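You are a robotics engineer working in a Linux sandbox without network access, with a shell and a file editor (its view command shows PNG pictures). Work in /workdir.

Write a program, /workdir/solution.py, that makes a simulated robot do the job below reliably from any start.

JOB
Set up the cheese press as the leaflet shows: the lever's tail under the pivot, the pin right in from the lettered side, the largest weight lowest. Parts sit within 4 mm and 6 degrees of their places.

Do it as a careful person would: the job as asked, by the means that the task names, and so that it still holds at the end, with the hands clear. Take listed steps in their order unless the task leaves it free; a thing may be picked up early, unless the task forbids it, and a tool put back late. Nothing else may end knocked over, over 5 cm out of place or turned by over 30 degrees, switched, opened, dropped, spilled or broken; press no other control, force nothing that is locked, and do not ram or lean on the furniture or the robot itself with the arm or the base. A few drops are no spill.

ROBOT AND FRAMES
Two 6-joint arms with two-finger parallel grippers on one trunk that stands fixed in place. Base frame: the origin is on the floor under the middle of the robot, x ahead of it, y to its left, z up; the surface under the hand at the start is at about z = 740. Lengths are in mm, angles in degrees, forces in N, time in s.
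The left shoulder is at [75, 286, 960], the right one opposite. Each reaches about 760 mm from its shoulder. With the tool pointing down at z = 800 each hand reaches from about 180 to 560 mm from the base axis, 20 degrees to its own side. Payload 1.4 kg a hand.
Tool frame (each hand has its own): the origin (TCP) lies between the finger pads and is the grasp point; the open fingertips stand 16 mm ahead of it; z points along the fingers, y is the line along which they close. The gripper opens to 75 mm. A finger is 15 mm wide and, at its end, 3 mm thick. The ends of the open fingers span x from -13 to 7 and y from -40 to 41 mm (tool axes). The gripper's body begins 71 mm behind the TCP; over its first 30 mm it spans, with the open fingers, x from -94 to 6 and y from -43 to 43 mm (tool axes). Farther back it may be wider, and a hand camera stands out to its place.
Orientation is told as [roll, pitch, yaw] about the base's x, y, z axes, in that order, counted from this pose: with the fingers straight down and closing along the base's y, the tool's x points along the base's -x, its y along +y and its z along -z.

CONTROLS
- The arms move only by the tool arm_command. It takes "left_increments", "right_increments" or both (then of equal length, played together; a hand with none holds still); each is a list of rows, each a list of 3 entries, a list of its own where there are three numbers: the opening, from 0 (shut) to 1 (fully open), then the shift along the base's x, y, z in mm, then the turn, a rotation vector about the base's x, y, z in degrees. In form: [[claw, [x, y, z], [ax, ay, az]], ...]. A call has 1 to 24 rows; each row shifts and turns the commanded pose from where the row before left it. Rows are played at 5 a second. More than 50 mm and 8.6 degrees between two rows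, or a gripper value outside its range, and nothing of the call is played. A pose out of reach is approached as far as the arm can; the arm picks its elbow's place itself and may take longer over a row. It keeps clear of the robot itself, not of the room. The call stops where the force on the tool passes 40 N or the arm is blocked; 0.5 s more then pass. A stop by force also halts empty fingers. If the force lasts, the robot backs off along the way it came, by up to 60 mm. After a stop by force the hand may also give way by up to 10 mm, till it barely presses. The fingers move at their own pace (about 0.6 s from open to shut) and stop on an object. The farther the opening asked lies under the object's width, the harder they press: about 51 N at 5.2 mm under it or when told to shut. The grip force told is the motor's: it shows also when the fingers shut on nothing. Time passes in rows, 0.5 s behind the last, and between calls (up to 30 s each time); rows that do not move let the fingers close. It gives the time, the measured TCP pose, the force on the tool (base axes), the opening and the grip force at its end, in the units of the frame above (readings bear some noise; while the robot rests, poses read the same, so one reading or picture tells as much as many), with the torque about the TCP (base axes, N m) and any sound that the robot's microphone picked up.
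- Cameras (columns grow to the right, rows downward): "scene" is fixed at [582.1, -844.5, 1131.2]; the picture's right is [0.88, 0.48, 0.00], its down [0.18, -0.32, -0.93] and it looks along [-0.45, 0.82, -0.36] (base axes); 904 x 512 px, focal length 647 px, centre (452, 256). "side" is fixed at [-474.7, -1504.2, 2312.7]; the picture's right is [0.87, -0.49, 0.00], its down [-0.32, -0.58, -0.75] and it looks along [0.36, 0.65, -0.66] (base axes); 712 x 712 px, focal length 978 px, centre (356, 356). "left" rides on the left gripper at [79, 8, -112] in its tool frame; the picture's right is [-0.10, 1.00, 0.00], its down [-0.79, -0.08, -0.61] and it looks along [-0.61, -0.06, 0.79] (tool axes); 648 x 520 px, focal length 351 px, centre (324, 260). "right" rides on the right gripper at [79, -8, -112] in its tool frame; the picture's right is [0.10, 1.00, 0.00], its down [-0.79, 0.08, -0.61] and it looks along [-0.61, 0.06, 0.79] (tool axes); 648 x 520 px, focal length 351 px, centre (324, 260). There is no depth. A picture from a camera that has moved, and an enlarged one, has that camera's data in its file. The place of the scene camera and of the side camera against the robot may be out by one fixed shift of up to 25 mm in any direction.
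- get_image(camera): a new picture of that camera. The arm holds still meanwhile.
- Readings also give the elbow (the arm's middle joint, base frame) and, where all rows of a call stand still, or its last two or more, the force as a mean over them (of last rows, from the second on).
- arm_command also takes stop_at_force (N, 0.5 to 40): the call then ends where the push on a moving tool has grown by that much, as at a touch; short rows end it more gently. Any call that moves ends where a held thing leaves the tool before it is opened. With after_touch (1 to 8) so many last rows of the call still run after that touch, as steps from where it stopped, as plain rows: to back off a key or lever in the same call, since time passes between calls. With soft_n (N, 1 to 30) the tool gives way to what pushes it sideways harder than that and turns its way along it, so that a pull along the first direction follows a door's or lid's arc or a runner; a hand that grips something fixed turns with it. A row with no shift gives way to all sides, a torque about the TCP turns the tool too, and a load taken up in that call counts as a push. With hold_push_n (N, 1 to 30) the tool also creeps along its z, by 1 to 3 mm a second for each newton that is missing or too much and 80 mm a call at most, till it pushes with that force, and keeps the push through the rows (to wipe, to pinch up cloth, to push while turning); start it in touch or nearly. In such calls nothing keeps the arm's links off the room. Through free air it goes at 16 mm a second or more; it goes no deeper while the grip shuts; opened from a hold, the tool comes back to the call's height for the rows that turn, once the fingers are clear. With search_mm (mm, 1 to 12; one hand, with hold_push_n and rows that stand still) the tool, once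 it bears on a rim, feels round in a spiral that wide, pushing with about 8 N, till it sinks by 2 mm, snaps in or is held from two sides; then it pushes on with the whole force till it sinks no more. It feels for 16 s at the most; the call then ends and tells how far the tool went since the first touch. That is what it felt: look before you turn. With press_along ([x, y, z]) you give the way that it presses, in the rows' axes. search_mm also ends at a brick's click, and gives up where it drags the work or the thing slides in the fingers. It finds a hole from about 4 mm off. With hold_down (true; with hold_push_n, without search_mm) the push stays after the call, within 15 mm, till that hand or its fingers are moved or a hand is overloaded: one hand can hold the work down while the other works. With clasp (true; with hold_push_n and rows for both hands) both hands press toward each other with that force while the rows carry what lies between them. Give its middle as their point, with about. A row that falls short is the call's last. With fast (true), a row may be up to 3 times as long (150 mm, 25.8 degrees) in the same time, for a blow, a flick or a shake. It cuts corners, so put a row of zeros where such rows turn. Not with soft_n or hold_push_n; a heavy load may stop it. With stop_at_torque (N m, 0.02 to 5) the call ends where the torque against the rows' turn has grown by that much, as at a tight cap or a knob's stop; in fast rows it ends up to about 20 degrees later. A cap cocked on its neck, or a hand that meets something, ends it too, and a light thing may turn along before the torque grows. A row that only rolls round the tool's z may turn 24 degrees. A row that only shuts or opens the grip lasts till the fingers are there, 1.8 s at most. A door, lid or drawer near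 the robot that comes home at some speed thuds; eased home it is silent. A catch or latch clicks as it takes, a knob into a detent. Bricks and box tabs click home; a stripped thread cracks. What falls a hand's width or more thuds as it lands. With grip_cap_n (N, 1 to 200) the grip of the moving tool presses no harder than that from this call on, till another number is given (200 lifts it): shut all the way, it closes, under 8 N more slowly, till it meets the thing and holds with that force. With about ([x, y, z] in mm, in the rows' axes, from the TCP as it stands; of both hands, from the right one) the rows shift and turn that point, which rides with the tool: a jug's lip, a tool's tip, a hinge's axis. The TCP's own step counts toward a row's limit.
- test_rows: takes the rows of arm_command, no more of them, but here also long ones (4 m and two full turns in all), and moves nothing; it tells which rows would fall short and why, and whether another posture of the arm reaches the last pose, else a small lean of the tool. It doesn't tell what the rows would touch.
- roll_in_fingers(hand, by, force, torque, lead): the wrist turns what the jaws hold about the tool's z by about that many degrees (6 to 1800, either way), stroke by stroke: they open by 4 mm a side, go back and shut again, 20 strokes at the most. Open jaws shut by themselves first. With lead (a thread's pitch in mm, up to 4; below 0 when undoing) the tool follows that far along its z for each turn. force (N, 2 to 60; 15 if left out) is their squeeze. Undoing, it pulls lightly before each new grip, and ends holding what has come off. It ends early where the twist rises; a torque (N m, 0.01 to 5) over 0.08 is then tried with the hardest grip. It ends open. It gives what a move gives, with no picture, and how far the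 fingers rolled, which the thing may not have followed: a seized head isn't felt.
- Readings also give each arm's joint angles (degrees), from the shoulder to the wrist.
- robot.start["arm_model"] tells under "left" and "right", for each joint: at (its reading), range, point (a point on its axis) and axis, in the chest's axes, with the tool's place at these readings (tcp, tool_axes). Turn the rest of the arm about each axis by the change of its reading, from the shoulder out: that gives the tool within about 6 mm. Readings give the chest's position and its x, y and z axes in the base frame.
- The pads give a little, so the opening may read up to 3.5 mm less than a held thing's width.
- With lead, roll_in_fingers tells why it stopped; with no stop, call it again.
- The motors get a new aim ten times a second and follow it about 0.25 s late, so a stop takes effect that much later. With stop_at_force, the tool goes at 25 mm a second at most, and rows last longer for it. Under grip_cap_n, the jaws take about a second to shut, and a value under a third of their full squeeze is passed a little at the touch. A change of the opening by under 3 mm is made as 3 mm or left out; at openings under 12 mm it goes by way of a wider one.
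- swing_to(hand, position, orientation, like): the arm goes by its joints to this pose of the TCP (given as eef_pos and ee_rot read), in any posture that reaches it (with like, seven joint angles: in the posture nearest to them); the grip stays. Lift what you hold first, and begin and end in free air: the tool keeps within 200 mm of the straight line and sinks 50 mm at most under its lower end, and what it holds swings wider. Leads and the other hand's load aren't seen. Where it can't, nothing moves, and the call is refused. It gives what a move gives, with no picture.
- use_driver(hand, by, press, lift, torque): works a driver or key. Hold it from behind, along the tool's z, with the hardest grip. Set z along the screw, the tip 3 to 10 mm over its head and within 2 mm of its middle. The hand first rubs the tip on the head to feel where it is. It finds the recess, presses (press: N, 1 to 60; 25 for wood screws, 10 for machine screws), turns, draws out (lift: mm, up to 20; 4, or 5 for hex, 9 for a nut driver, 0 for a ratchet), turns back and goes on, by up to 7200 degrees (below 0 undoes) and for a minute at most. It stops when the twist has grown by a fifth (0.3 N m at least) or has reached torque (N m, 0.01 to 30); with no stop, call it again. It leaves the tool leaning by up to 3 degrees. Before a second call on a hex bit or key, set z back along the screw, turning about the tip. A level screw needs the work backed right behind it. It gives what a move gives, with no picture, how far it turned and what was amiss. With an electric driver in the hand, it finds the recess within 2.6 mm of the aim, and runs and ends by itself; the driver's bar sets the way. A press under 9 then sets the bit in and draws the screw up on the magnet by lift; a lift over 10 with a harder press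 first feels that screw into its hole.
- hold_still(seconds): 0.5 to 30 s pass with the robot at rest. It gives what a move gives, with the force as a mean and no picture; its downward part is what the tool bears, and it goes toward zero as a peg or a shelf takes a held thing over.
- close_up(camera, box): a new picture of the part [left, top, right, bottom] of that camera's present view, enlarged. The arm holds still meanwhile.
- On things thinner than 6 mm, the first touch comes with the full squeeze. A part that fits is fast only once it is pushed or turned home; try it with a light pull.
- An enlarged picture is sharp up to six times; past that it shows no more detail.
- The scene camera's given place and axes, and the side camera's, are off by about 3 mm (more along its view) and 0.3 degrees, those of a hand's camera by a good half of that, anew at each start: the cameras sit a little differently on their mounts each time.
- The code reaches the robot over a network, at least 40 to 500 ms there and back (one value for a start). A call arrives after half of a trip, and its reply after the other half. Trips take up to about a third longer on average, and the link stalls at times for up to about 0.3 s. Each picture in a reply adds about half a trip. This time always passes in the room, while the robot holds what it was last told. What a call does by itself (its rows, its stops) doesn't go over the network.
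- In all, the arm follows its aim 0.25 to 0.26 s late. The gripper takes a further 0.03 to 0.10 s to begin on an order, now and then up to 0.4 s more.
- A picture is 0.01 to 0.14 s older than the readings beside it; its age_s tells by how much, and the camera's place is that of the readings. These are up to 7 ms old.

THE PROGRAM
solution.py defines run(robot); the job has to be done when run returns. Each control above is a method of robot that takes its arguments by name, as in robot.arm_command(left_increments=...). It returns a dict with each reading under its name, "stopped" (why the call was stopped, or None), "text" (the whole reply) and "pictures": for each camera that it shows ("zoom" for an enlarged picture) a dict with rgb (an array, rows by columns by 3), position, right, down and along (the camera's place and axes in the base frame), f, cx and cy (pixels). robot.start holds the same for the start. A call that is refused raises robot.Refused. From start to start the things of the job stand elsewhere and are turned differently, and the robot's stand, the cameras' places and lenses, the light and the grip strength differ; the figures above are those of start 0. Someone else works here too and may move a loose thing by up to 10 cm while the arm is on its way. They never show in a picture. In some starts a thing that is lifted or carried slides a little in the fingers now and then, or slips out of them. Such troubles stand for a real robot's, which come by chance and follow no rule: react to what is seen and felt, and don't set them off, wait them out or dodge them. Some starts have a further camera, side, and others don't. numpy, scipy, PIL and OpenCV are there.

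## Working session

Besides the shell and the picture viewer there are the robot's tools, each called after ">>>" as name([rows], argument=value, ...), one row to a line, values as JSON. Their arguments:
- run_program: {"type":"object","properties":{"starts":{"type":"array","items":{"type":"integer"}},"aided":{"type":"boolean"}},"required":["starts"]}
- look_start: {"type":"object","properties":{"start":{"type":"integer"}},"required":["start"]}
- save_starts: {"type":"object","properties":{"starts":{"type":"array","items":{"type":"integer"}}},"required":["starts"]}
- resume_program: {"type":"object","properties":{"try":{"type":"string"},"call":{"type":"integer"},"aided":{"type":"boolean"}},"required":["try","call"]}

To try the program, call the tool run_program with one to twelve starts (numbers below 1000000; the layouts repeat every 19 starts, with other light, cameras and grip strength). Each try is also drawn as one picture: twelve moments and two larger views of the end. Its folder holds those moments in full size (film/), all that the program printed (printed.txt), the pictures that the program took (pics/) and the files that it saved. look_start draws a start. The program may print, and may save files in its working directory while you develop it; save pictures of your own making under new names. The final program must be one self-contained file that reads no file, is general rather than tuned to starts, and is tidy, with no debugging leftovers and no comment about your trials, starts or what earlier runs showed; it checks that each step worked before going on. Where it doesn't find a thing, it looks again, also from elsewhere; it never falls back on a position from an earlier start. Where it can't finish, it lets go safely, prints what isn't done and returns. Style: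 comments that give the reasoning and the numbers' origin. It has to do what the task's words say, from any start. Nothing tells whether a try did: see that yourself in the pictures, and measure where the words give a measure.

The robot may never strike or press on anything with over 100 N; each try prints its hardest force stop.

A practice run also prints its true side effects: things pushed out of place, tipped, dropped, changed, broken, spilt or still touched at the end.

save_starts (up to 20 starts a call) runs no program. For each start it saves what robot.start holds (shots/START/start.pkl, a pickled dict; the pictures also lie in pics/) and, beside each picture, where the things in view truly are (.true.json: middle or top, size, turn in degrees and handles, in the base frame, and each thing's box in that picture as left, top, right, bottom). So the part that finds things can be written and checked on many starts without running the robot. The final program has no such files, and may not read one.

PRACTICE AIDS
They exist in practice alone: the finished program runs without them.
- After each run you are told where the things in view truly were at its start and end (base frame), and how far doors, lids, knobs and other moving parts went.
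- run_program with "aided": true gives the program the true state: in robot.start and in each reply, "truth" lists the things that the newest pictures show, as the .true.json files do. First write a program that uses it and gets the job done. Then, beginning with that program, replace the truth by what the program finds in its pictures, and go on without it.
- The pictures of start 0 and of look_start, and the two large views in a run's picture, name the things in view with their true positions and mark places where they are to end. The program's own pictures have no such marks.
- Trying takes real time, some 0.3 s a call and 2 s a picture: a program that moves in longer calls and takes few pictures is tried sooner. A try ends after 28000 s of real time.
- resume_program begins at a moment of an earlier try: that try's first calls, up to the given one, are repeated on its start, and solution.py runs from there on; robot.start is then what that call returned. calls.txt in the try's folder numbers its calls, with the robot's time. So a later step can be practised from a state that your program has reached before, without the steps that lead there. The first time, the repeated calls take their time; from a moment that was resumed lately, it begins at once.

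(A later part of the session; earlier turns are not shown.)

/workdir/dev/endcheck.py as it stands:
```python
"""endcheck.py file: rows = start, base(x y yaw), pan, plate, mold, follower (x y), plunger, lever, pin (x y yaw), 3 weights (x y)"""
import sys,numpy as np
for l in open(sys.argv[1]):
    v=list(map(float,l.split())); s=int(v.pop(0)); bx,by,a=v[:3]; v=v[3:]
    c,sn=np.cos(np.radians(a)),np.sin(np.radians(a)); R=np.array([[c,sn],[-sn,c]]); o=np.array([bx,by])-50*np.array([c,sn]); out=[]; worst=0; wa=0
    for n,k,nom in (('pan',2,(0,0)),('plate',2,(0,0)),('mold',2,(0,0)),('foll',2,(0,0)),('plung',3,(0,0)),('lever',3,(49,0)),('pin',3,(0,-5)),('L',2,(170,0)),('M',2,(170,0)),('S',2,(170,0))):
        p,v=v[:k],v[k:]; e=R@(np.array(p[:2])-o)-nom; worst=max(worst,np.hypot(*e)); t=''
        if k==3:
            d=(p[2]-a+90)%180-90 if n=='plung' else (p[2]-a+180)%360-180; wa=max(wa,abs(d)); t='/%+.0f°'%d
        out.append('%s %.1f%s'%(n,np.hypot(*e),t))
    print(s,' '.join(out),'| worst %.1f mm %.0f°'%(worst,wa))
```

```bash
cd /workdir; cat > dev/end035.txt <<'EOF'
1019 528 50 -87 525 100 525 102 525 102 524 101 525 101 -87 528 50 -87 519 99 -89 535 -70 535 -71 535 -72
1020 483 60 -92 485 110 486 111 486 112 486 111 485 111 -92 484 60 -92 480 111 -94 479 -60 479 -60 479 -61
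1021 402 -55 -92 403 -6 403 -5 404 -5 403 -5 403 -6 88 402 -55 -92 397 -6 -91 397 -176 397 -176 397 -177
1022 528 -115 -90 527 -64 528 -64 528 -64 528 -65 528 -65 -89 528 -114 -89 521 -66 -93 529 -235 529 -236 528 -235
1023 428 -58 -93 431 -9 431 -8 431 -7 431 -8 431 -8 87 428 -58 -94 425 -9 -93 420 -178 420 -178 421 -179
1024 395 -96 -79 387 -47 386 -48 387 -47 386 -48 386 -48 101 395 -96 -80 381 -49 -83 417 -215 417 -216 417 -216
1025 344 97 -100 352 147 353 147 354 147 353 147 353 147 -100 344 96 -100 347 147 -103 324 -24 323 -23 324 -23
2016 506 -51 -88 504 -2 504 -1 505 0 505 1 505 0 91 507 -51 -88 500 -1 -89 511 -172 511 -172 510 -172
2017 491 -71 -5 442 -66 441 -65 442 -65 441 -66 441 -66 -6 491 -70 -5 441 -72 -9 611 -81 612 -82 611 -82
2019 446 39 -1 395 40 394 40 395 40 395 41 396 41 0 446 39 -1 396 35 -3 567 37 566 36 567 37
2025 385 -99 -178 435 -96 435 -98 436 -97 436 -96 435 -96 3 385 -99 -177 434 -91 -178 265 -104 265 -104 264 -104
EOF
python3 dev/endcheck.py dev/end035.txt | awk -F'|' '{print substr($1,1,5), $2}'; cat dev/replay.py; cat dev/t68.py | head -30
```

```text
1019   worst 2.3 mm 2°
1020   worst 2.4 mm 2°
1021   worst 2.2 mm 1°
1022   worst 2.2 mm 3°
1023   worst 1.7 mm 1°
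1024   worst 2.4 mm 4°
1025   worst 2.9 mm 3°
2016   worst 2.2 mm 1°
2017   worst 1.8 mm 4°
2019   worst 2.0 mm 2°
2025   worst 1.6 mm 1°
"""replay.py RUN_startN : offline survey from the recorded replies (timing, memory, accuracy)"""
from dv import *
import resource
np.set_printoptions(suppress=True,precision=1,linewidth=200)
class Replay:
    class Refused(Exception): pass
    def __init__(s,run):
        s.R=[]
        with open(f'/workdir/runs/{run}/rec.pkl','rb') as f:
            while sum(r[0]=='pic' for r in s.R)<9: s.R.append(pickle.load(f))
        s.start=s.R[0][1]; s.pics=[i for i,r in enumerate(s.R) if r[0]=='pic']; s.k=0
    def arm_command(s,**kw):
        i=s.pics[min(s.k,8)]
        return next(r for r in s.R[i::-1] if r[0]=='call')[3]
    def get_image(s,camera):
        r=s.R[s.pics[s.k]]; s.k+=1; p=dict(r[3]); p['rgb']=cv2.imdecode(p['rgb'],-1); s.T=r[4]
        return {'pictures':{camera:p}}
if __name__=='__main__':
    r=Replay(sys.argv[1]); j=Job(r); j.go_to=lambda hand,*a,**k: j.world.assume(j.world.posture_of(r.arm_command())); j.park=lambda h: j.world.assume(j.world.posture_of(r.arm_command()))
    t=time.process_time(); j.survey(); w=j.world
    print('cpu %.0f s'%(time.process_time()-t),'peak MB',resource.getrusage(resource.RUSAGE_SELF).ru_maxrss//1024,'lost',j.lost)
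    for n in w.things():
        if n in r.T and n!='base': print(n,(w.relative(n,'base')[0]-inv(r.T['base'])@r.T[n])[:3,3],end='; ')
"""t68.py part RUN... : end costs of every grip for putting the part home"""
from dv import *
np.set_printoptions(suppress=True,precision=1,linewidth=200)
def world_before(run,name):
    R=records(run); S=[r for r in R if r[0]=='state']; prev=ORDER[ORDER.index(name)-1]
    st=[r for r in S if r[2]['parent'].get(prev)==SUPPORTS[prev] and r[2]['parent'].get(name) is None]
    w=World(R[0][1]); vars(w).update(copy.deepcopy(st[0][2])); p=Planner(w); p.fixtures+=[(s,S[0][2]['mean'][n]) for n,s in RESTS.items()]
    return w,p
if __name__=='__main__':
  name=sys.argv[1].replace('_',' ')
  for run in sys.argv[2:]:
    w,p=world_before(run,name); turns,extras=liberties(name); grips=[g for g in GRIPS[name] if g.firm]
    routes=thinned(np.array([s.pose for s in route_home(w,name)]),4)@turns[:,None]
    print(run,w.pose('base')[:2,3],round(yaw_of(w.pose('base'))))
    for hand in HANDS:
        c=(p.handling(hand,name,routes,grips,opening_to_leave)+extras[:,None]).min(0); out=[]
        for i in np.argsort(c+[g.cost for g in grips])[:14]:
            g=grips[i]; cam=apply(g.pose,w.mean[hand+' camera'][:3,3]); pad=apply(g.pose,PAD)
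            if np.isfinite(c[i]): out.append('%s%.0f/%.0f:%.1f+%.1f'%('+' if g.pose[0,0]>0 else '-',pad[0],np.degrees(np.arcsin(-g.pose[2,0])),c[i],g.cost))
        print('  ',hand[0],' '.join(out))
```

View /workdir/runs/035_start2014/film.png

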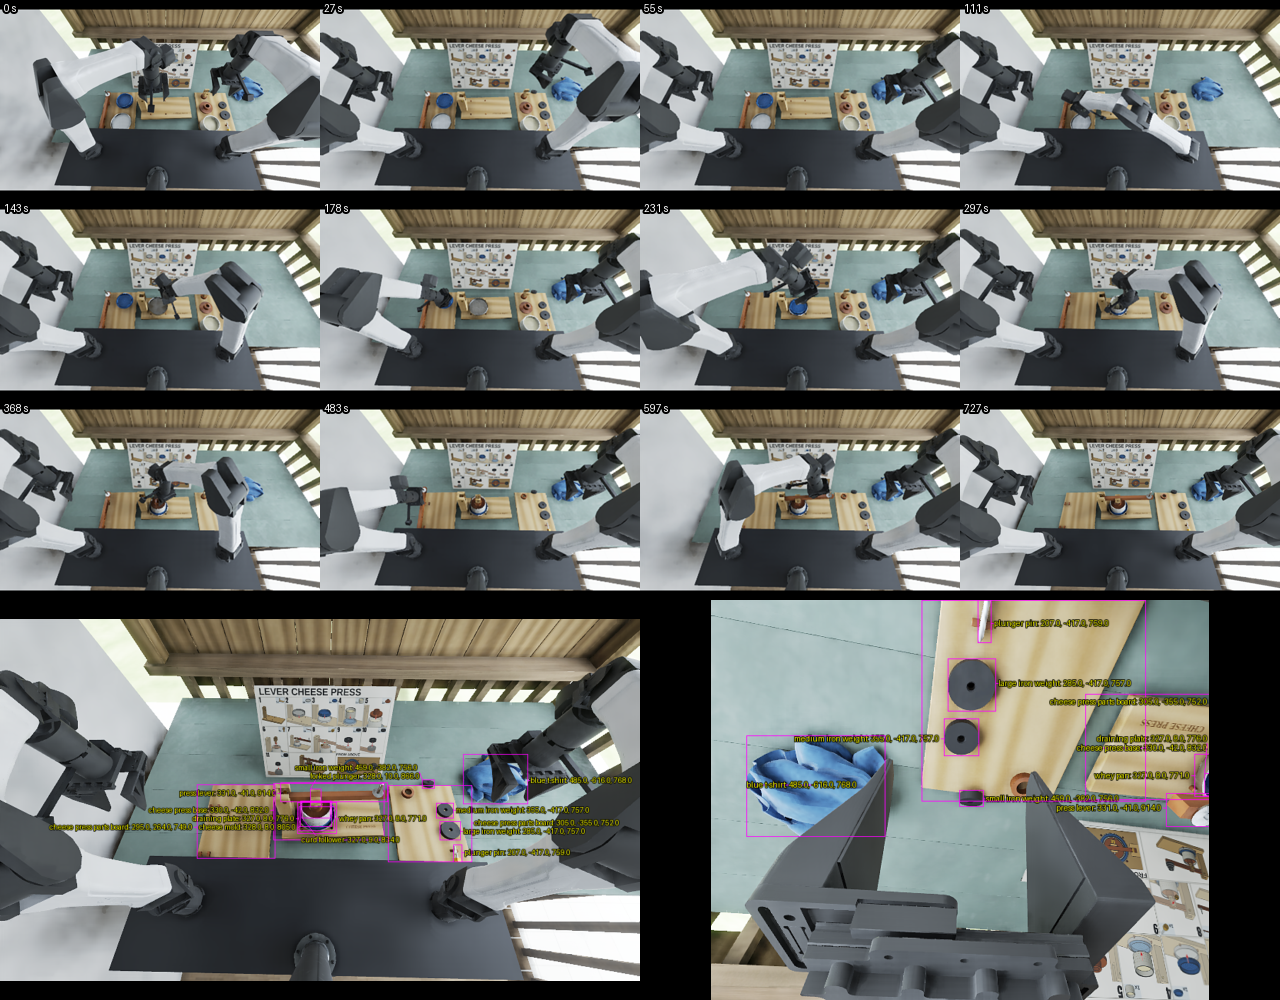

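```bash
cd /workdir; ls; cmp solution.py final_v14.py && echo same; ls tries 2>/dev/null | tail -20
```

```text
build.py
dev
final_v14.py
m.png
pics
runs
shots
show_truth.py
solution.py
src
src_bak10
src_bak11
src_bak12
src_bak13
src_bak14
src_bak5
src_bak6
src_bak7
src_bak8
src_bak9
start0
same
context after restart: recs >40MB lost; FALLS dict with plunger askew 26deg; take() loosens after failure; dev/res2.py = resume 308/317 without rec
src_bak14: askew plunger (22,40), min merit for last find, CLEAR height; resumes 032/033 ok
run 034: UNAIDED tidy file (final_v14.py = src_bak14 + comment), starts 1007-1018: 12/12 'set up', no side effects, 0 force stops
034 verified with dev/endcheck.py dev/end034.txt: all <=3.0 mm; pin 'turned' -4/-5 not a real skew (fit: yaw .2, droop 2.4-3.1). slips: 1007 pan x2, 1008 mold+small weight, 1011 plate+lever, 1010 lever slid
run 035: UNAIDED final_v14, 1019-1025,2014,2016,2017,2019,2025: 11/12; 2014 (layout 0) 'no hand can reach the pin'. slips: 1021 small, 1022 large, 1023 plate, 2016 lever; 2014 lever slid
```

```bash
cd /workdir; cat src/g_press.py; cat src/h_planner.py
```

```text
# --------------------------------------------------------------------------- grips and places of the parts

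ORDER = ('pan', 'plate', 'mold', 'follower', 'plunger', 'lever', 'pin', *WEIGHTS)     # the leaflet's steps
# The stack on the press's axis: what a part sits in, the height of its foot over the table, how deep it
# goes in, and the gap round it.
STACK = {'pan': ('base', 22, 9, 1.0), 'plate': ('pan', 26.5, 14, 1.5), 'mold': ('plate', 31.6, 15.5, 1.3),
         'follower': ('mold', 76.4, 23.5, 1.0), 'plunger': ('follower', 88.7, 24, 0.5)}
PIVOT = np.array([-83.0, 0, 0])     # under the pivot, in the base's axes
AXIS = np.array([1.0, 0, 0])        # the stack is kept a little away from the post, to which the lever pushes it
HOLE = np.array([0, 0, 62.0])       # the middle of the plunger's holes, in its axes
PIN_HEIGHT = STACK['plunger'][1] + HOLE[2]
PAD = np.array([-2.0, 0, 9])        # the middle of the finger pads, in the tool's axes
TIPS = np.array([[5.3, 0, 15.8], [-5.6, 0, 15.8]])
EYE = np.array([79, 0, -112])       # about where the hand's camera rides, from the task
HOVER = 48.0                        # from so far the fingertips clear the top of any part by 10 mm

SUPPORTS = {**{name: STACK[name][0] for name in STACK}, 'lever': 'plunger', 'pin': 'plunger', **dict.fromkeys(WEIGHTS, 'lever')}

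Grip = namedtuple('Grip', 'pose width cost firm')   # the tool's pose in the part's axes; firm enough to fit it by?


def pinches(place, closing, width, cost=0.0, leans=(-25, -15, 0, 12, 22, 30, 37, 43, 48, 55), firm=True):
    """Grips whose fingertips come down to a place: either way round, and leaning more or less to reach far."""
    grips = []
    for y in (closing, -closing):
        for lean in leans:
            axes = np.transpose([np.cross(y, -Z), y, -Z]) @ rot(-lean * Y)
            depth = ((TIPS - PAD) @ axes[2]).min()
            grips.append(Grip(frame(place - depth * Z - axes @ PAD, axes), width, cost + (lean / 40) ** 2, firm))
    return grips


def sighted(name, grips, height):
    """The grips, with a cost where the camera comes so near the part, or so low, that it sees it badly."""
    eyes = np.array([apply(grip.pose, EYE) for grip in grips])
    lacks = np.c_[55 - SHAPES[name].distance(eyes), height - eyes[:, 2]].clip(0)
    return [grip._replace(cost=grip.cost + lack @ lack / 15 ** 2) for grip, lack in zip(grips, lacks)]


# Wide parts are taken by their wall.  The lever balances near x = 55, and the pin must be held far back
# on its head if the fingers are not to meet the plunger first.  Past 37 degrees its head hides its shank.
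GRIPS = {'pan': pinches([0, 60.6, 6.5], Y, 3.2), 'plate': pinches([0, 49.5, 10], Y, 3),
         'mold': pinches([0, 44.85, 52], Y, 3.7), 'follower': pinches([0, 0, 18], Y, 40),
         'plunger': pinches([0, 0, 48], Y, 34) + pinches([0, 0, 40], X, 28, 0.7),
         'lever': [grip for x in range(40, 116, 15)
                   for grip in sighted('lever', pinches([x, 0, 10], Y, 16, ((x - 55) / 35) ** 2), 45)],
         'pin': [grip._replace(firm=abs(grip.pose[2, 0]) < np.sin(np.radians(38))) for x in (-11, -13, -15, -17)
                 for grip in sighted('pin', pinches([x, 0, -6], Y, 20.8, ((x + 11) / 7) ** 2), 72)],
         **{name: pinches([0, 0, 2.5], Y, 2 * radius) for name, radius in WEIGHTS.items()}}
# A part that has fallen over is taken with the hand leaning one way, and stands once it leans the other way.
# The lever then has only its spike to offer.  Where the hand can't lean so, it first moves the part as it lies.
RIGHTING, LYING = (-55, -48, -42, 62, 70), (-120, -105, -90, -75, 80, 92, 105, 120)
GRIPS['mold'] += pinches([0, 44.85, 52], Y, 3.7, 0, RIGHTING)
GRIPS['plunger'] += [grip for leans in (RIGHTING, LYING) for height, closing, width in ((48, Y, 34), (40, X, 28))
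                     for grip in pinches([0, 0, height], closing, width, 0.7 * closing[0], leans, leans is RIGHTING)]
GRIPS['lever'] += pinches([SPIKE, 0, 42], X, 8, 4, (55, *RIGHTING), False)
GRIPS['lever'] += [grip._replace(pose=frame(12 * Z, side * 90 * X) @ grip.pose) for side in (1, -1) for x in (45, 75, 105)
                   for grip in pinches([x, 0, -4], Y, 24, ((x - 55) / 35) ** 2, (-15, 0, 22, 43), False)]
# Poses of the tool, in the base's axes, from which its camera looks across the pin at the pin's head.
VANTAGES = pinches([0, -17, PIN_HEIGHT + 65], Y, 20) + pinches([0, -17, PIN_HEIGHT + 65], X, 20, 1, (-15, 0, 12, 22))


def opening_to_take(width):
    return min(75, width + 18)


def opening_to_leave(width):
    """A finger outside the plate's wall has only 4 mm of room in the pan."""
    return min(75, width + (6 if width < 10 else 12))


def backed(tools, distance):
    """Tool poses drawn back from a grip: upwards, as far as the plane between the fingers allows."""
    y, z = tools[..., :3, 1], tools[..., :3, 2]
    tools = tools.copy()
    tools[..., :3, 3] += distance * unit(Z - y * y[..., 2:] - 0.05 * z)
    return tools


def likenesses(name):
    """Turns after which a part looks the same."""
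    if name == 'pin':
        return hinge(np.zeros(3), X, np.arange(0, 360, 60))
    return spin(np.arange(0, 360, 15 if name in ROUND else 180 if name == 'plunger' else 360))


def liberties(name):
    """Turns that do not matter once a part is in its place, and what each costs."""
    if name == 'pin':
        rolls = np.arange(-45, 46, 15)
        return hinge(np.zeros(3), X, rolls), abs(rolls) / 15
    return likenesses(name), np.zeros(len(likenesses(name)))


# A part passes its stops in turn, moving against `out`.  It leaves one when its leading point is within the
# slack along each of the stop's axes.  At a tight stop it may be in touch, and must not be pushed for long.
Stop = namedtuple('Stop', 'pose point out slack tight')
LOOSE = 4.0     # slack in a direction in which the part is guided anyway


def approach(seat, depth, gap, point=ORIGIN, out=Z):
    """Stops on a straight way to the mouth of a hole of this depth, with this gap across.

    The steps shrink towards the mouth, which gives the arm's error time to die down.
    """
    gate = 0.55 + 0.4 * np.asarray(gap)
    return [Stop(seat @ frame((depth + distance) * out), point, out, np.where(out, along, gate + more), False)
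            for distance, more, along in ((20, 7, 8), (11, 2.5, 3), (6, 1, 2.5), (2.5, 0, 1.6))]


def entry(seat, depth, point=ORIGIN, out=Z):
    """Stops within the hole, so close that a jam brings no more than some 20 N; the last lies 1 mm too deep."""
    return [Stop(seat @ frame(distance * out), point, out, np.where(out, 2.4, LOOSE), True)
            for distance in spaced(depth - 6, -1, 9)]


def drawn(place, target, most):
    """The place moved towards a target, by so much at the most."""
    return place + unit(target - place) * min(norm(target - place), most)


def route_stack(world, name):
    """A part goes in on the axis of the one below.  Then it is drawn to the press's, or the gaps would add up."""
    below, height, depth, gap = STACK[name]
    place = world.relative(below, 'base')[0][:3, 3] * [1, 1, 0]
    mouth, inside, seat = (world.pose('base') @ frame(drawn(place, AXIS, most) + Z * height)
                           for most in (0.2 * gap, 2.5, np.inf))
    last = Stop(seat @ frame(-Z), HOLE * (name == 'plunger'), Z, np.array([1.3, 1.3, 2.4]), True)
    return [*approach(mouth, depth, gap), *entry(inside, depth)[:-1], last]


def spike_seat(world, name):
    """The collar is 26 high, and each weight 14."""
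    return world.pose('lever') @ frame([SPIKE, 0, 26 + 14 * list(WEIGHTS).index(name)])


def route_weight(world, name):
    """Once it is on the spike, a weight draws the lever, and with it the whole stack, to the middle of the press."""
    seat, depth = spike_seat(world, name), 48 - 14 * list(WEIGHTS).index(name)
    pull = apply(inv(seat) @ world.pose('base'), AXIS + [SPIKE, 0, PIN_HEIGHT + 62 - depth]) * [1, 1, 0]
    stops = entry(seat @ frame(Z + drawn(ORIGIN, pull, 2.5)), depth - 1)
    if name == 'large weight':
        stops[-2] = stops[-2]._replace(slack=np.array([1.3, 1.3, 2.4]))
    return approach(seat, depth, 2.0) + stops


def fork_of(world):
    """The middle of the plunger's holes as a pose in the base's axes, with x pointing away from the post."""
    plunger = world.relative('plunger', 'base')[0]
    return plunger @ frame(HOLE, 180 * (plunger[0, 0] < 0) * Z)


def trapped(world, name):
    """Whether a part can no longer be lifted out: the lever holds the plunger down, and the pin holds the lever."""
    return world.parent.get({'plunger': 'lever', 'lever': 'pin'}.get(name)) == 'plunger'


def swung(place):
    """The pose of the lever's hole at this place, with the tail in its slot."""
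    return frame(place, angle_about(Z, X, place - PIVOT) * Z)


def route_lever(world, name):
    """The lever drops into the fork with its tail short of the post, and draws the fork to the middle of the press.

    Raised by 7 mm and dipping by 7 degrees, it then slides under the pivot with over 4 mm to spare above and
    below, so it does not drag the plunger along.  At last it levels out with the holes in line.
    A pinned plunger only tilts at first, so the lever has to go past the middle to draw the follower there.
    """
    fork = fork_of(world)
    place = 0.7 * AXIS[0] if trapped(world, name) else np.clip(fork[0, 3], -0.3, 2.6)     # the slot ends at -1
    level = frame([place, 0, PIN_HEIGHT])

    def lever(hole, shift, dip):
        return world.pose('base') @ hole @ frame(shift, -dip * Y) @ frame(-12 * Z)

    above = lever(frame(fork[:3, 3], yaw_of(fork) * Z), [35, 0, 11], 0)
    sinking = [entry(between(above, lever(level, [35, 0, 11], 0), share), 15, -35 * X)[index]
               for index, share in enumerate((0.2, 0.6, 1))]
    sinking[-1] = sinking[-1]._replace(slack=np.array([LOOSE, 1.0, 2.4]))
    slot, tail, middle = lever(level, [3, 0, 7], 7), np.array([-97, 0, 12]), np.array([70, 0, 12])
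    past = np.clip(1.5 * (AXIS - world.relative('follower', 'base')[0][:3, 3]), [-1, -2, 0], [3.5, 2, 0])
    past = level @ swung(past * trapped(world, name))
    return [*approach(above, 15, [8, 0.7, 0], -35 * X), *sinking,
            *approach(slot, 24, [0, 1, 4], tail, X)[2:], *entry(slot, 24, tail, X),
            Stop(lever(past, 2.5 * Z, 2), middle, Z, np.array([0.8, 1.2, 2.0]), False),
            Stop(lever(level, -Z, 0), middle, Z, np.array([1.1, 1.3, 2.4]), True)]


def route_pin(world, name):
    """The pin is aimed at the plunger's hole.

    Inside, the light plunger follows the pin wherever that strays, so the aim then lies half way to where
    the lever's hole is when all stands level.  The head only just meets the fork, which would give way.
    """
    fork, tip = fork_of(world), 42 * X
    place = np.array([np.clip(world.relative('lever', 'base')[0][0, 3], -0.5, 2), fork[1, 3], PIN_HEIGHT])
    mouth, seat = (world.pose('base') @ between(fork, swung(place), share) @ frame(-17 * Y, 90 * Z) for share in (0.2, 0.5))
    last = Stop(seat @ frame(X), tip, -X, np.array([2.6, LOOSE, LOOSE]), True)
    return [*approach(mouth, 42, 1.5, tip, -X), *entry(seat, 42, tip, -X)[:-1], last]


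def route_home(world, name, turn=UPRIGHT):
    """The stops by which a part goes to its place as the press stands now, turned by one of its liberties."""
    route = {'lever': route_lever, 'pin': route_pin}.get(name, route_stack if name in STACK else route_weight)
    return [stop._replace(pose=stop.pose @ turn) for stop in route(world, name)]


def turn_now(world, name):
    """The liberty that is nearest to the way in which a part is turned at present."""
    turns = liberties(name)[0]
    return turns[norm(rotvec(inv(route_home(world, name)[-1].pose @ turns) @ world.pose(name))).argmin()]


def route_down(spot):
    """The stops by which a part is put down in the open."""
    up = spot[2, :3].round()
    return [Stop(raised(spot, height), ORIGIN, up, np.where(up, slack, 8), height < 0)
            for height, slack in ((25, 8), (5, 3), (-1, 2.0))]


def fault(world, name):
    """How far a part is from its place; under 1, it is well within the 4 mm and 6 degrees that the job allows.

    The pin's taper finds the lever's hole from 3 mm off, so lever and plunger must be nearer along the lever.
    Across it, the spike strays 1.7 times as far as the middle of the lever.  A pinned lever answers for the
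    stack too, which nothing else can move any more.
    """
    stop = route_home(world, name)[-1]
    seat = stop.pose @ frame((stop.slack @ abs(stop.out) - 1.3) * stop.out)
    if name in WEIGHTS:
        seat = spike_seat(world, name)
    pose = inv(seat) @ world.pose(name)
    allowed = {'plunger': (1.9, 3, 3), 'lever': (1.7, 1.8, 4), 'pin': (1.8, 3.3, 3.3)}.get(name, (3.3, 3.3, 3))
    shift = (apply(pose, stop.point) - stop.point) / allowed
    axes = [2] if name in ROUND else [0] if name == 'pin' else [0, 2]
    turn = np.degrees(np.arccos(min(1, *abs(pose[axes, axes]))))
    stack = 1.45 * fault(world, 'follower') if name == 'lever' and trapped(world, name) else 0
    return max(norm(shift[:2]), abs(shift[2]), turn / 4.5, stack)
# ---------------------------------------------------------------------------------------- planning

# A part goes home, turned by `pose`, or it is put down at `pose` to be taken again in another grip.
Plan = namedtuple('Plan', 'cost hand grip likeness home pose')


class Planner:
    """Chooses hands, grips and ways.  A cost of 1 is a slight drawback; one of 4 is near the limit."""
    REGRIP = 7.0    # the cost of putting a part down on the way
    WIDE = 20.0     # room wanted in passing: the arm's error, and the corners that it cuts

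    def __init__(self, world):
        self.world, self.fixtures = world, [(TRUNK, world.chest)]
        self.random = np.random.default_rng(0)

    def obstacles(self, skip):
        return self.fixtures + [(SHAPES[name], self.world.pose(name)) for name in self.world.things() if name != skip]

    @staticmethod
    def gaps(balls, obstacles):
        """Room round each ball (..., 4), told up to 30 mm."""
        centres, radii = balls[..., :3].reshape(-1, 3), balls[..., 3].ravel()
        gaps = np.minimum(centres[:, 2] - TABLE - radii, 30)
        for shape, pose in obstacles:
            near = norm(centres - apply(pose, shape.middle)) < shape.radius + radii + 30
            if near.any():
                gaps[near] = np.minimum(gaps[near], shape.distance(apply(inv(pose), centres[near])) - radii[near])
        return gaps.reshape(balls.shape[:-1])

    def body(self, hand, joints, carried):
        """The arm's balls, with those that its tool carries, at these joint readings."""
        world, chain = self.world, self.world.chains[hand]
        true = world.bent(hand, joints)
        balls = np.concatenate([chain.balls(true), np.broadcast_to(carried, true.shape[:-1] + carried.shape)], -2)
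        balls[..., -len(carried):, :3] = apply(chain.tool(true), carried[:, :3])
        balls[..., :3] = apply(world.mean[hand + ' root'], balls[..., :3])
        return balls

    def strain(self, hand, tools):
        """The cost of holding the tool at these poses, for the joints' limits and the arm's reach."""
        joints, spare = self.world.joints_for(hand, tools)
        freedom = self.world.chains[hand].freedom(joints)
        cost = ((15 - freedom).clip(0) / 7) ** 2 + ((35 - spare).clip(0) / 16) ** 2
        return np.where((freedom < 2.5) | (spare < 4), np.inf, cost), joints

    def handling(self, hand, name, routes, grips, opening):
        """The cost of each route (r, s, 4, 4) of a part in each grip, with the move to or from its last pose."""
        costs, obstacles = np.full((len(routes), len(grips)), np.inf), self.obstacles(name)
        for index, grip in enumerate(grips):
            tools = routes @ grip.pose
            strain, joints = self.strain(hand, np.concatenate([tools, backed(tools[:, -1:], HOVER)], 1))
            able = np.isfinite(strain).all(1)
            if able.any():
                carried = hand_balls(opening(grip.width), HANDS[hand])
                if opening is opening_to_leave:
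                    shut = hand_balls(grip.width, HANDS[hand])
                    carried = np.vstack([carried, shut[shut[:, 2] > -40]])
                # The camera has to see past the beam, which is drawn too large.
                sight = np.linspace(EYE, TIPS[0], 8)
                carried = np.vstack([carried, np.insert(sight, 3, -15, -1)])
                balls = self.body(hand, joints[able], carried)
                gaps = self.gaps(balls, obstacles)
                if opening is opening_to_take:
                    own = SHAPES[name].distance(apply(grip.pose, carried[:, :3])) - carried[:, 3]
                    gaps[..., -len(own):] = np.minimum(gaps[..., -len(own):], own + 5)
                # The fingertips are steered by sight; the farther a part is from them, the more room it needs.
                far = norm(balls[0, 0, :, :3] - apply(tools[able][0, 0], TIPS[0]))
                wanted, least = np.minimum(0.15 * far - 1, self.WIDE), np.minimum(0.04 * far - 2, 5)
                lack = ((wanted - gaps) / (wanted - least)).max((1, 2)).clip(0)
                costs[able, index] = np.where(lack > 1, np.inf, 4 * lack ** 2 + strain[able].max(1))
        return costs

    def spots(self, name, foot):
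        """Poses in which a part, turned onto this foot, can rest firmly on the boards or on the table between them."""
        world, shape = self.world, SHAPES[name]
        covered = np.vstack([apply(world.pose(floor), SHAPES[floor].skin) for floor in FLOORS if floor in world.mean])
        low, high = covered.min(0) + 25, covered.max(0) - 25
        places = np.stack(np.meshgrid(spaced(low[0], high[0], 35), spaced(low[1], high[1], 35), 0), -1).reshape(-1, 3)
        places[:, 2] = world.floor(places)
        level = world.floor(places[:, None] + circle(min(shape.radius, 45), 0, 15)) == places[:, 2:]
        rest = frame(-np.r_[apply(foot, shape.middle)[:2], apply(foot, shape.skin)[:, 2].min()]) @ foot
        poses = np.concatenate([frame(place) @ spin(np.arange(0, 360, 20)) @ rest for place in places[level.all(1)]])
        # Raised by 15 mm, a part is still within 12 mm of any block that it would stand on or touch.
        skin = apply(poses, thinned(shape.skin, 120)) + 15 * Z
        bounds = ConvexHull(covered[:, :2]).equations
        within = (skin[..., :2] @ bounds[:, :2].T + bounds[:, 2]).max((1, 2)) < -5
        return poses[within & (self.gaps(np.insert(skin, 3, 0, -1), self.obstacles(name)).min(1) > 12)]

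    def stages(self, name, home):
        """Where a part may be brought next: as routes, the costs of going on from them, and the poses for a plan.

        They are worked out backwards, and only as far as they are asked for: home, then places to stand from
        which one grip leads home, or two, and for a fallen part places to lie from which it can be stood up.
        """
        grips, up = GRIPS[name], self.world.pose(name)[2, :3]
        ends = dict.fromkeys(HANDS, np.inf)     # the cost of going on with the part in each grip
        if home:
            turns, onward = liberties(name)
            routes = thinned(np.array([stop.pose for stop in route_home(self.world, name)]), 4) @ turns[:, None]
            fit = np.where([grip.firm for grip in grips], 0, np.inf)
            yield routes, onward, turns
        side = np.round(up / abs(up).max() * 0.500001)
        for foot in [UPRIGHT, UPRIGHT] + [frame(turn=least_turn(side, Z))] * (not side[2]):
            spots = self.spots(name, foot)[:, None]
            costs = np.full(len(spots), np.inf if home else 0)
            for hand in HANDS if home else ():
                leaving = self.handling(hand, name, routes, grips, opening_to_leave) + onward[:, None] + fit
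                ends[hand] = np.minimum(ends[hand], leaving.min(0, initial=np.inf) + [grip.cost for grip in grips])
                able = np.flatnonzero(np.isfinite(ends[hand]))
                taking = self.handling(hand, name, spots, [grips[i] for i in able], opening_to_take) + ends[hand][able]
                costs = np.minimum(costs, taking.min(1, initial=np.inf))
            routes, onward, fit = spots[np.isfinite(costs)], costs[np.isfinite(costs)] + self.REGRIP, 0
            # Short ways are better, but none is of no use.  A fallen part is held badly, and should not be swung about.
            moves = routes[:, 0] - self.world.pose(name)
            way = norm(moves[:, :2, 3]) + 12 * SHAPES[name].radius * norm(moves[:, :3, 0]) * (not side[2])
            yield routes, onward + way / 1000 + 3 * (way < 25), routes[:, 0]

    def choose(self, name, holder=None, home=True, whim=0):
        """The best way on for a part that lies about, or that a hand holds in a grip (hand, grip).

        With a whim, costs are changed by chance, so that what has failed is not simply repeated.
        """
        world, grips, like = self.world, GRIPS[name], likenesses(name)
        starts = {}     # for each hand: grips, their costs at the start, and the likenesses that give those
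        if holder:
            starts[holder[0]] = [holder[1]], np.zeros(1), like[:1]
        for hand in () if holder else HANDS:
            costs = self.handling(hand, name, (world.pose(name) @ like)[:, None], grips, opening_to_take)
            costs += whim * self.random.random(costs.shape) + whim * self.random.random(len(grips))
            starts[hand] = grips, costs.min(0) + [grip.cost for grip in grips], like[costs.argmin(0)]
        best, least = None, min(costs.min() for _, costs, _ in starts.values())
        for regrips, (routes, onward, poses) in enumerate(self.stages(name, home), not home):
            for hand, (grips, costs, likes) in starts.items():
                able = np.flatnonzero(np.isfinite(costs) & [grip.firm or regrips > 0 for grip in grips])
                totals = self.handling(hand, name, routes, [grips[i] for i in able], opening_to_leave)
                totals += costs[able] + onward[:, None]
                if totals.min(initial=np.inf) < (best.cost if best else np.inf):
                    route, grip = np.unravel_index(totals.argmin(), totals.shape)
                    best = Plan(totals.min(), hand, grips[able[grip]], likes[able[grip]], not regrips, poses[route])
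            if best and best.cost < least + (regrips + 1) * self.REGRIP or np.isinf(least):
                break
        if not best:
            raise Failure(f'no hand can reach the {name} and bring it on')
        return best

    def vantage(self, busy):
        """A hand, rather the busy one, and a pose of its tool from which to look across the pin; None without one."""
        base = self.world.pose('base')
        options = [(cost + grip.cost + (hand != busy), hand, base @ grip.pose) for hand in HANDS
                   for cost, grip in zip(self.handling(hand, 'base', base[None, None], VANTAGES, opening_to_take)[0], VANTAGES)]
        cost, *choice = min(options, key=lambda option: option[0])
        return choice if np.isfinite(cost) else None

    def way(self, hand, tool, opening, load=None):
        """Joint readings by way of which the tool comes to a pose: the lowest clear ones, or the least tight."""
        world, chain = self.world, self.world.chains[hand]
        other = next(name for name in HANDS if name != hand)
        parked = self.body(other, world.posture[other][0], hand_balls(75, HANDS[other]))
        trunk, *obstacles = self.obstacles(load) + [(Balls(parked), frame())]
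        carried = np.vstack([hand_balls(width, HANDS[hand]) for width in {opening, round(world.posture[hand][1])}])
        if load:
            skin = apply(world.relative(load, hand)[0], thinned(SHAPES[load].skin, 150))
            carried = np.vstack([carried, np.insert(skin, 3, 0, -1)])
        tools = np.array([world.pose(hand), tool])

        def gaps(balls):
            """The load, made of balls without a radius, need not keep the guard's distance from the trunk."""
            return np.minimum(self.gaps(balls, obstacles), self.gaps(balls, [trunk]) + 20 * (balls[..., 3] == 0))

        def lifted(pose, pull, height):
            """Joint readings for the pose at a height, leaning outwards if it is hard to reach there."""
            pose = frame([pull, 0, height - pose[2, 3]]) @ pose
            leans = np.arange(0, 41, 5)
            axis = unit(np.cross(pose[:3, 3] - chain.points[0], Z))
            strain, joints = self.strain(hand, hinge(pose[:3, 3], axis, leans) @ pose)
            return joints[(strain + (leans / 20) ** 2).argmin()] if np.isfinite(strain).any() else None

        def lack(way):
            """How much room is missing at the tightest place.  Near either end a ball needs no more than it has there."""
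            joints = np.vstack([np.linspace(a, b, 2 + int(abs(b - a).max() / 2)) for a, b in zip(way, way[1:])])
            balls = self.body(hand, joints, carried)
            wanted = (end_gaps[:, None] - 2 + 0.3 * (norm(balls[..., :3] - end_balls[:, None, :, :3]) - 40).clip(0)).min(0)
            return (np.minimum(wanted, self.WIDE) - gaps(balls)).max()

        def ways():
            """Straight there, then over ever greater heights, then with the best corners so far moved at random."""
            yield ends
            top = tools[:, 2, 3].max()
            for pull in (0, -50, 50):
                for height in np.arange(top, max(top + 70, 1040), 22):
                    ups = [lifted(pose, pull, height) for pose in tools]
                    if all(up is not None for up in ups):
                        yield np.array([ends[0], *ups, ends[1]])
            for tries in range(300):
                if least < 2 + tries / 30:
                    return
                way = best.copy() if len(best) > 2 else np.linspace(*ends, 4)
                way[1 + tries % 2] += self.random.normal(size=6) * self.random.choice([2, 4, 8])
                if np.isfinite(self.strain(hand, world.flange(hand, way[1:-1].clip(chain.low, chain.high)))[0]).all():
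                    yield way

        ends = np.array([world.posture[hand][0], world.joints_for(hand, tool)[0].clip(chain.low + 2, chain.high - 2)])
        end_balls = self.body(hand, ends, carried)
        end_gaps, best, least = gaps(end_balls), None, np.inf
        for way in ways():
            missing = lack(way)
            if missing < least - 0.5:
                best, least = way, missing
            if least < 1:
                break
        if least > 0.75 * self.WIDE:
            raise Failure(f'the {hand} arm has no clear way')
        return best
```

```bash
cd /workdir; ls runs | tail -30; d=$(ls -d runs/035*2014*); echo $d; ls $d; cat $d/printed.txt; tail -30 $d/calls.txt; wc -l $d/calls.txt; ls $d/pics | wc -l
```

```text
028_start320
028_start322
030_start308
031_start308
032_start308
033_start317
034_start1007
034_start1008
034_start1009
034_start1010
034_start1011
034_start1012
034_start1013
034_start1014
034_start1015
034_start1016
034_start1017
034_start1018
035_start1019
035_start1020
035_start1021
035_start1022
035_start1023
035_start1024
035_start1025
035_start2014
035_start2016
035_start2017
035_start2019
035_start2025
runs/035_start2014
calls.txt
film
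film.png
pics
printed.txt
solution.py
lever: the lever has slid in the fingers
pin: no hand can reach the pin and bring it on
pin: the pin is not where it was left
pin: no hand can reach the pin and bring it on
pin: the pin is not where it was left
pin: no hand can reach the pin and bring it on
pin: no hand can reach the pin and bring it on
pin: no hand can reach the pin and bring it on
pin: no hand can reach the pin and bring it on
pin: no hand can reach the pin and bring it on
pin: no hand can reach the pin and bring it on
pin: no hand can reach the pin and bring it on
pin: no hand can reach the pin and bring it on
pin: no hand can reach the pin and bring it on
Giving up: the pin would not go to its place
Not done: pin, large weight, medium weight, small weight
331 673.9 s arm_command
332 677.8 s arm_command
333 678.1 s get_image
334 691.0 s get_image
335 692.2 s close_up
336 692.7 s get_image
337 694.2 s close_up
338 697.4 s arm_command
339 700.8 s arm_command
340 701.0 s get_image
341 703.5 s get_image
342 704.5 s close_up
343 705.7 s get_image
344 706.7 s close_up
345 707.6 s get_image
346 708.7 s close_up
347 709.6 s get_image
348 710.7 s close_up
349 711.6 s get_image
350 712.8 s close_up
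351 713.8 s get_image
352 714.9 s close_up
353 716.0 s get_image
354 717.0 s close_up
355 717.8 s get_image
356 718.8 s close_up
357 719.7 s get_image
358 720.8 s close_up
359 726.2 s arm_command
360 726.5 s close_up
360 runs/035_start2014/calls.txt
390
```

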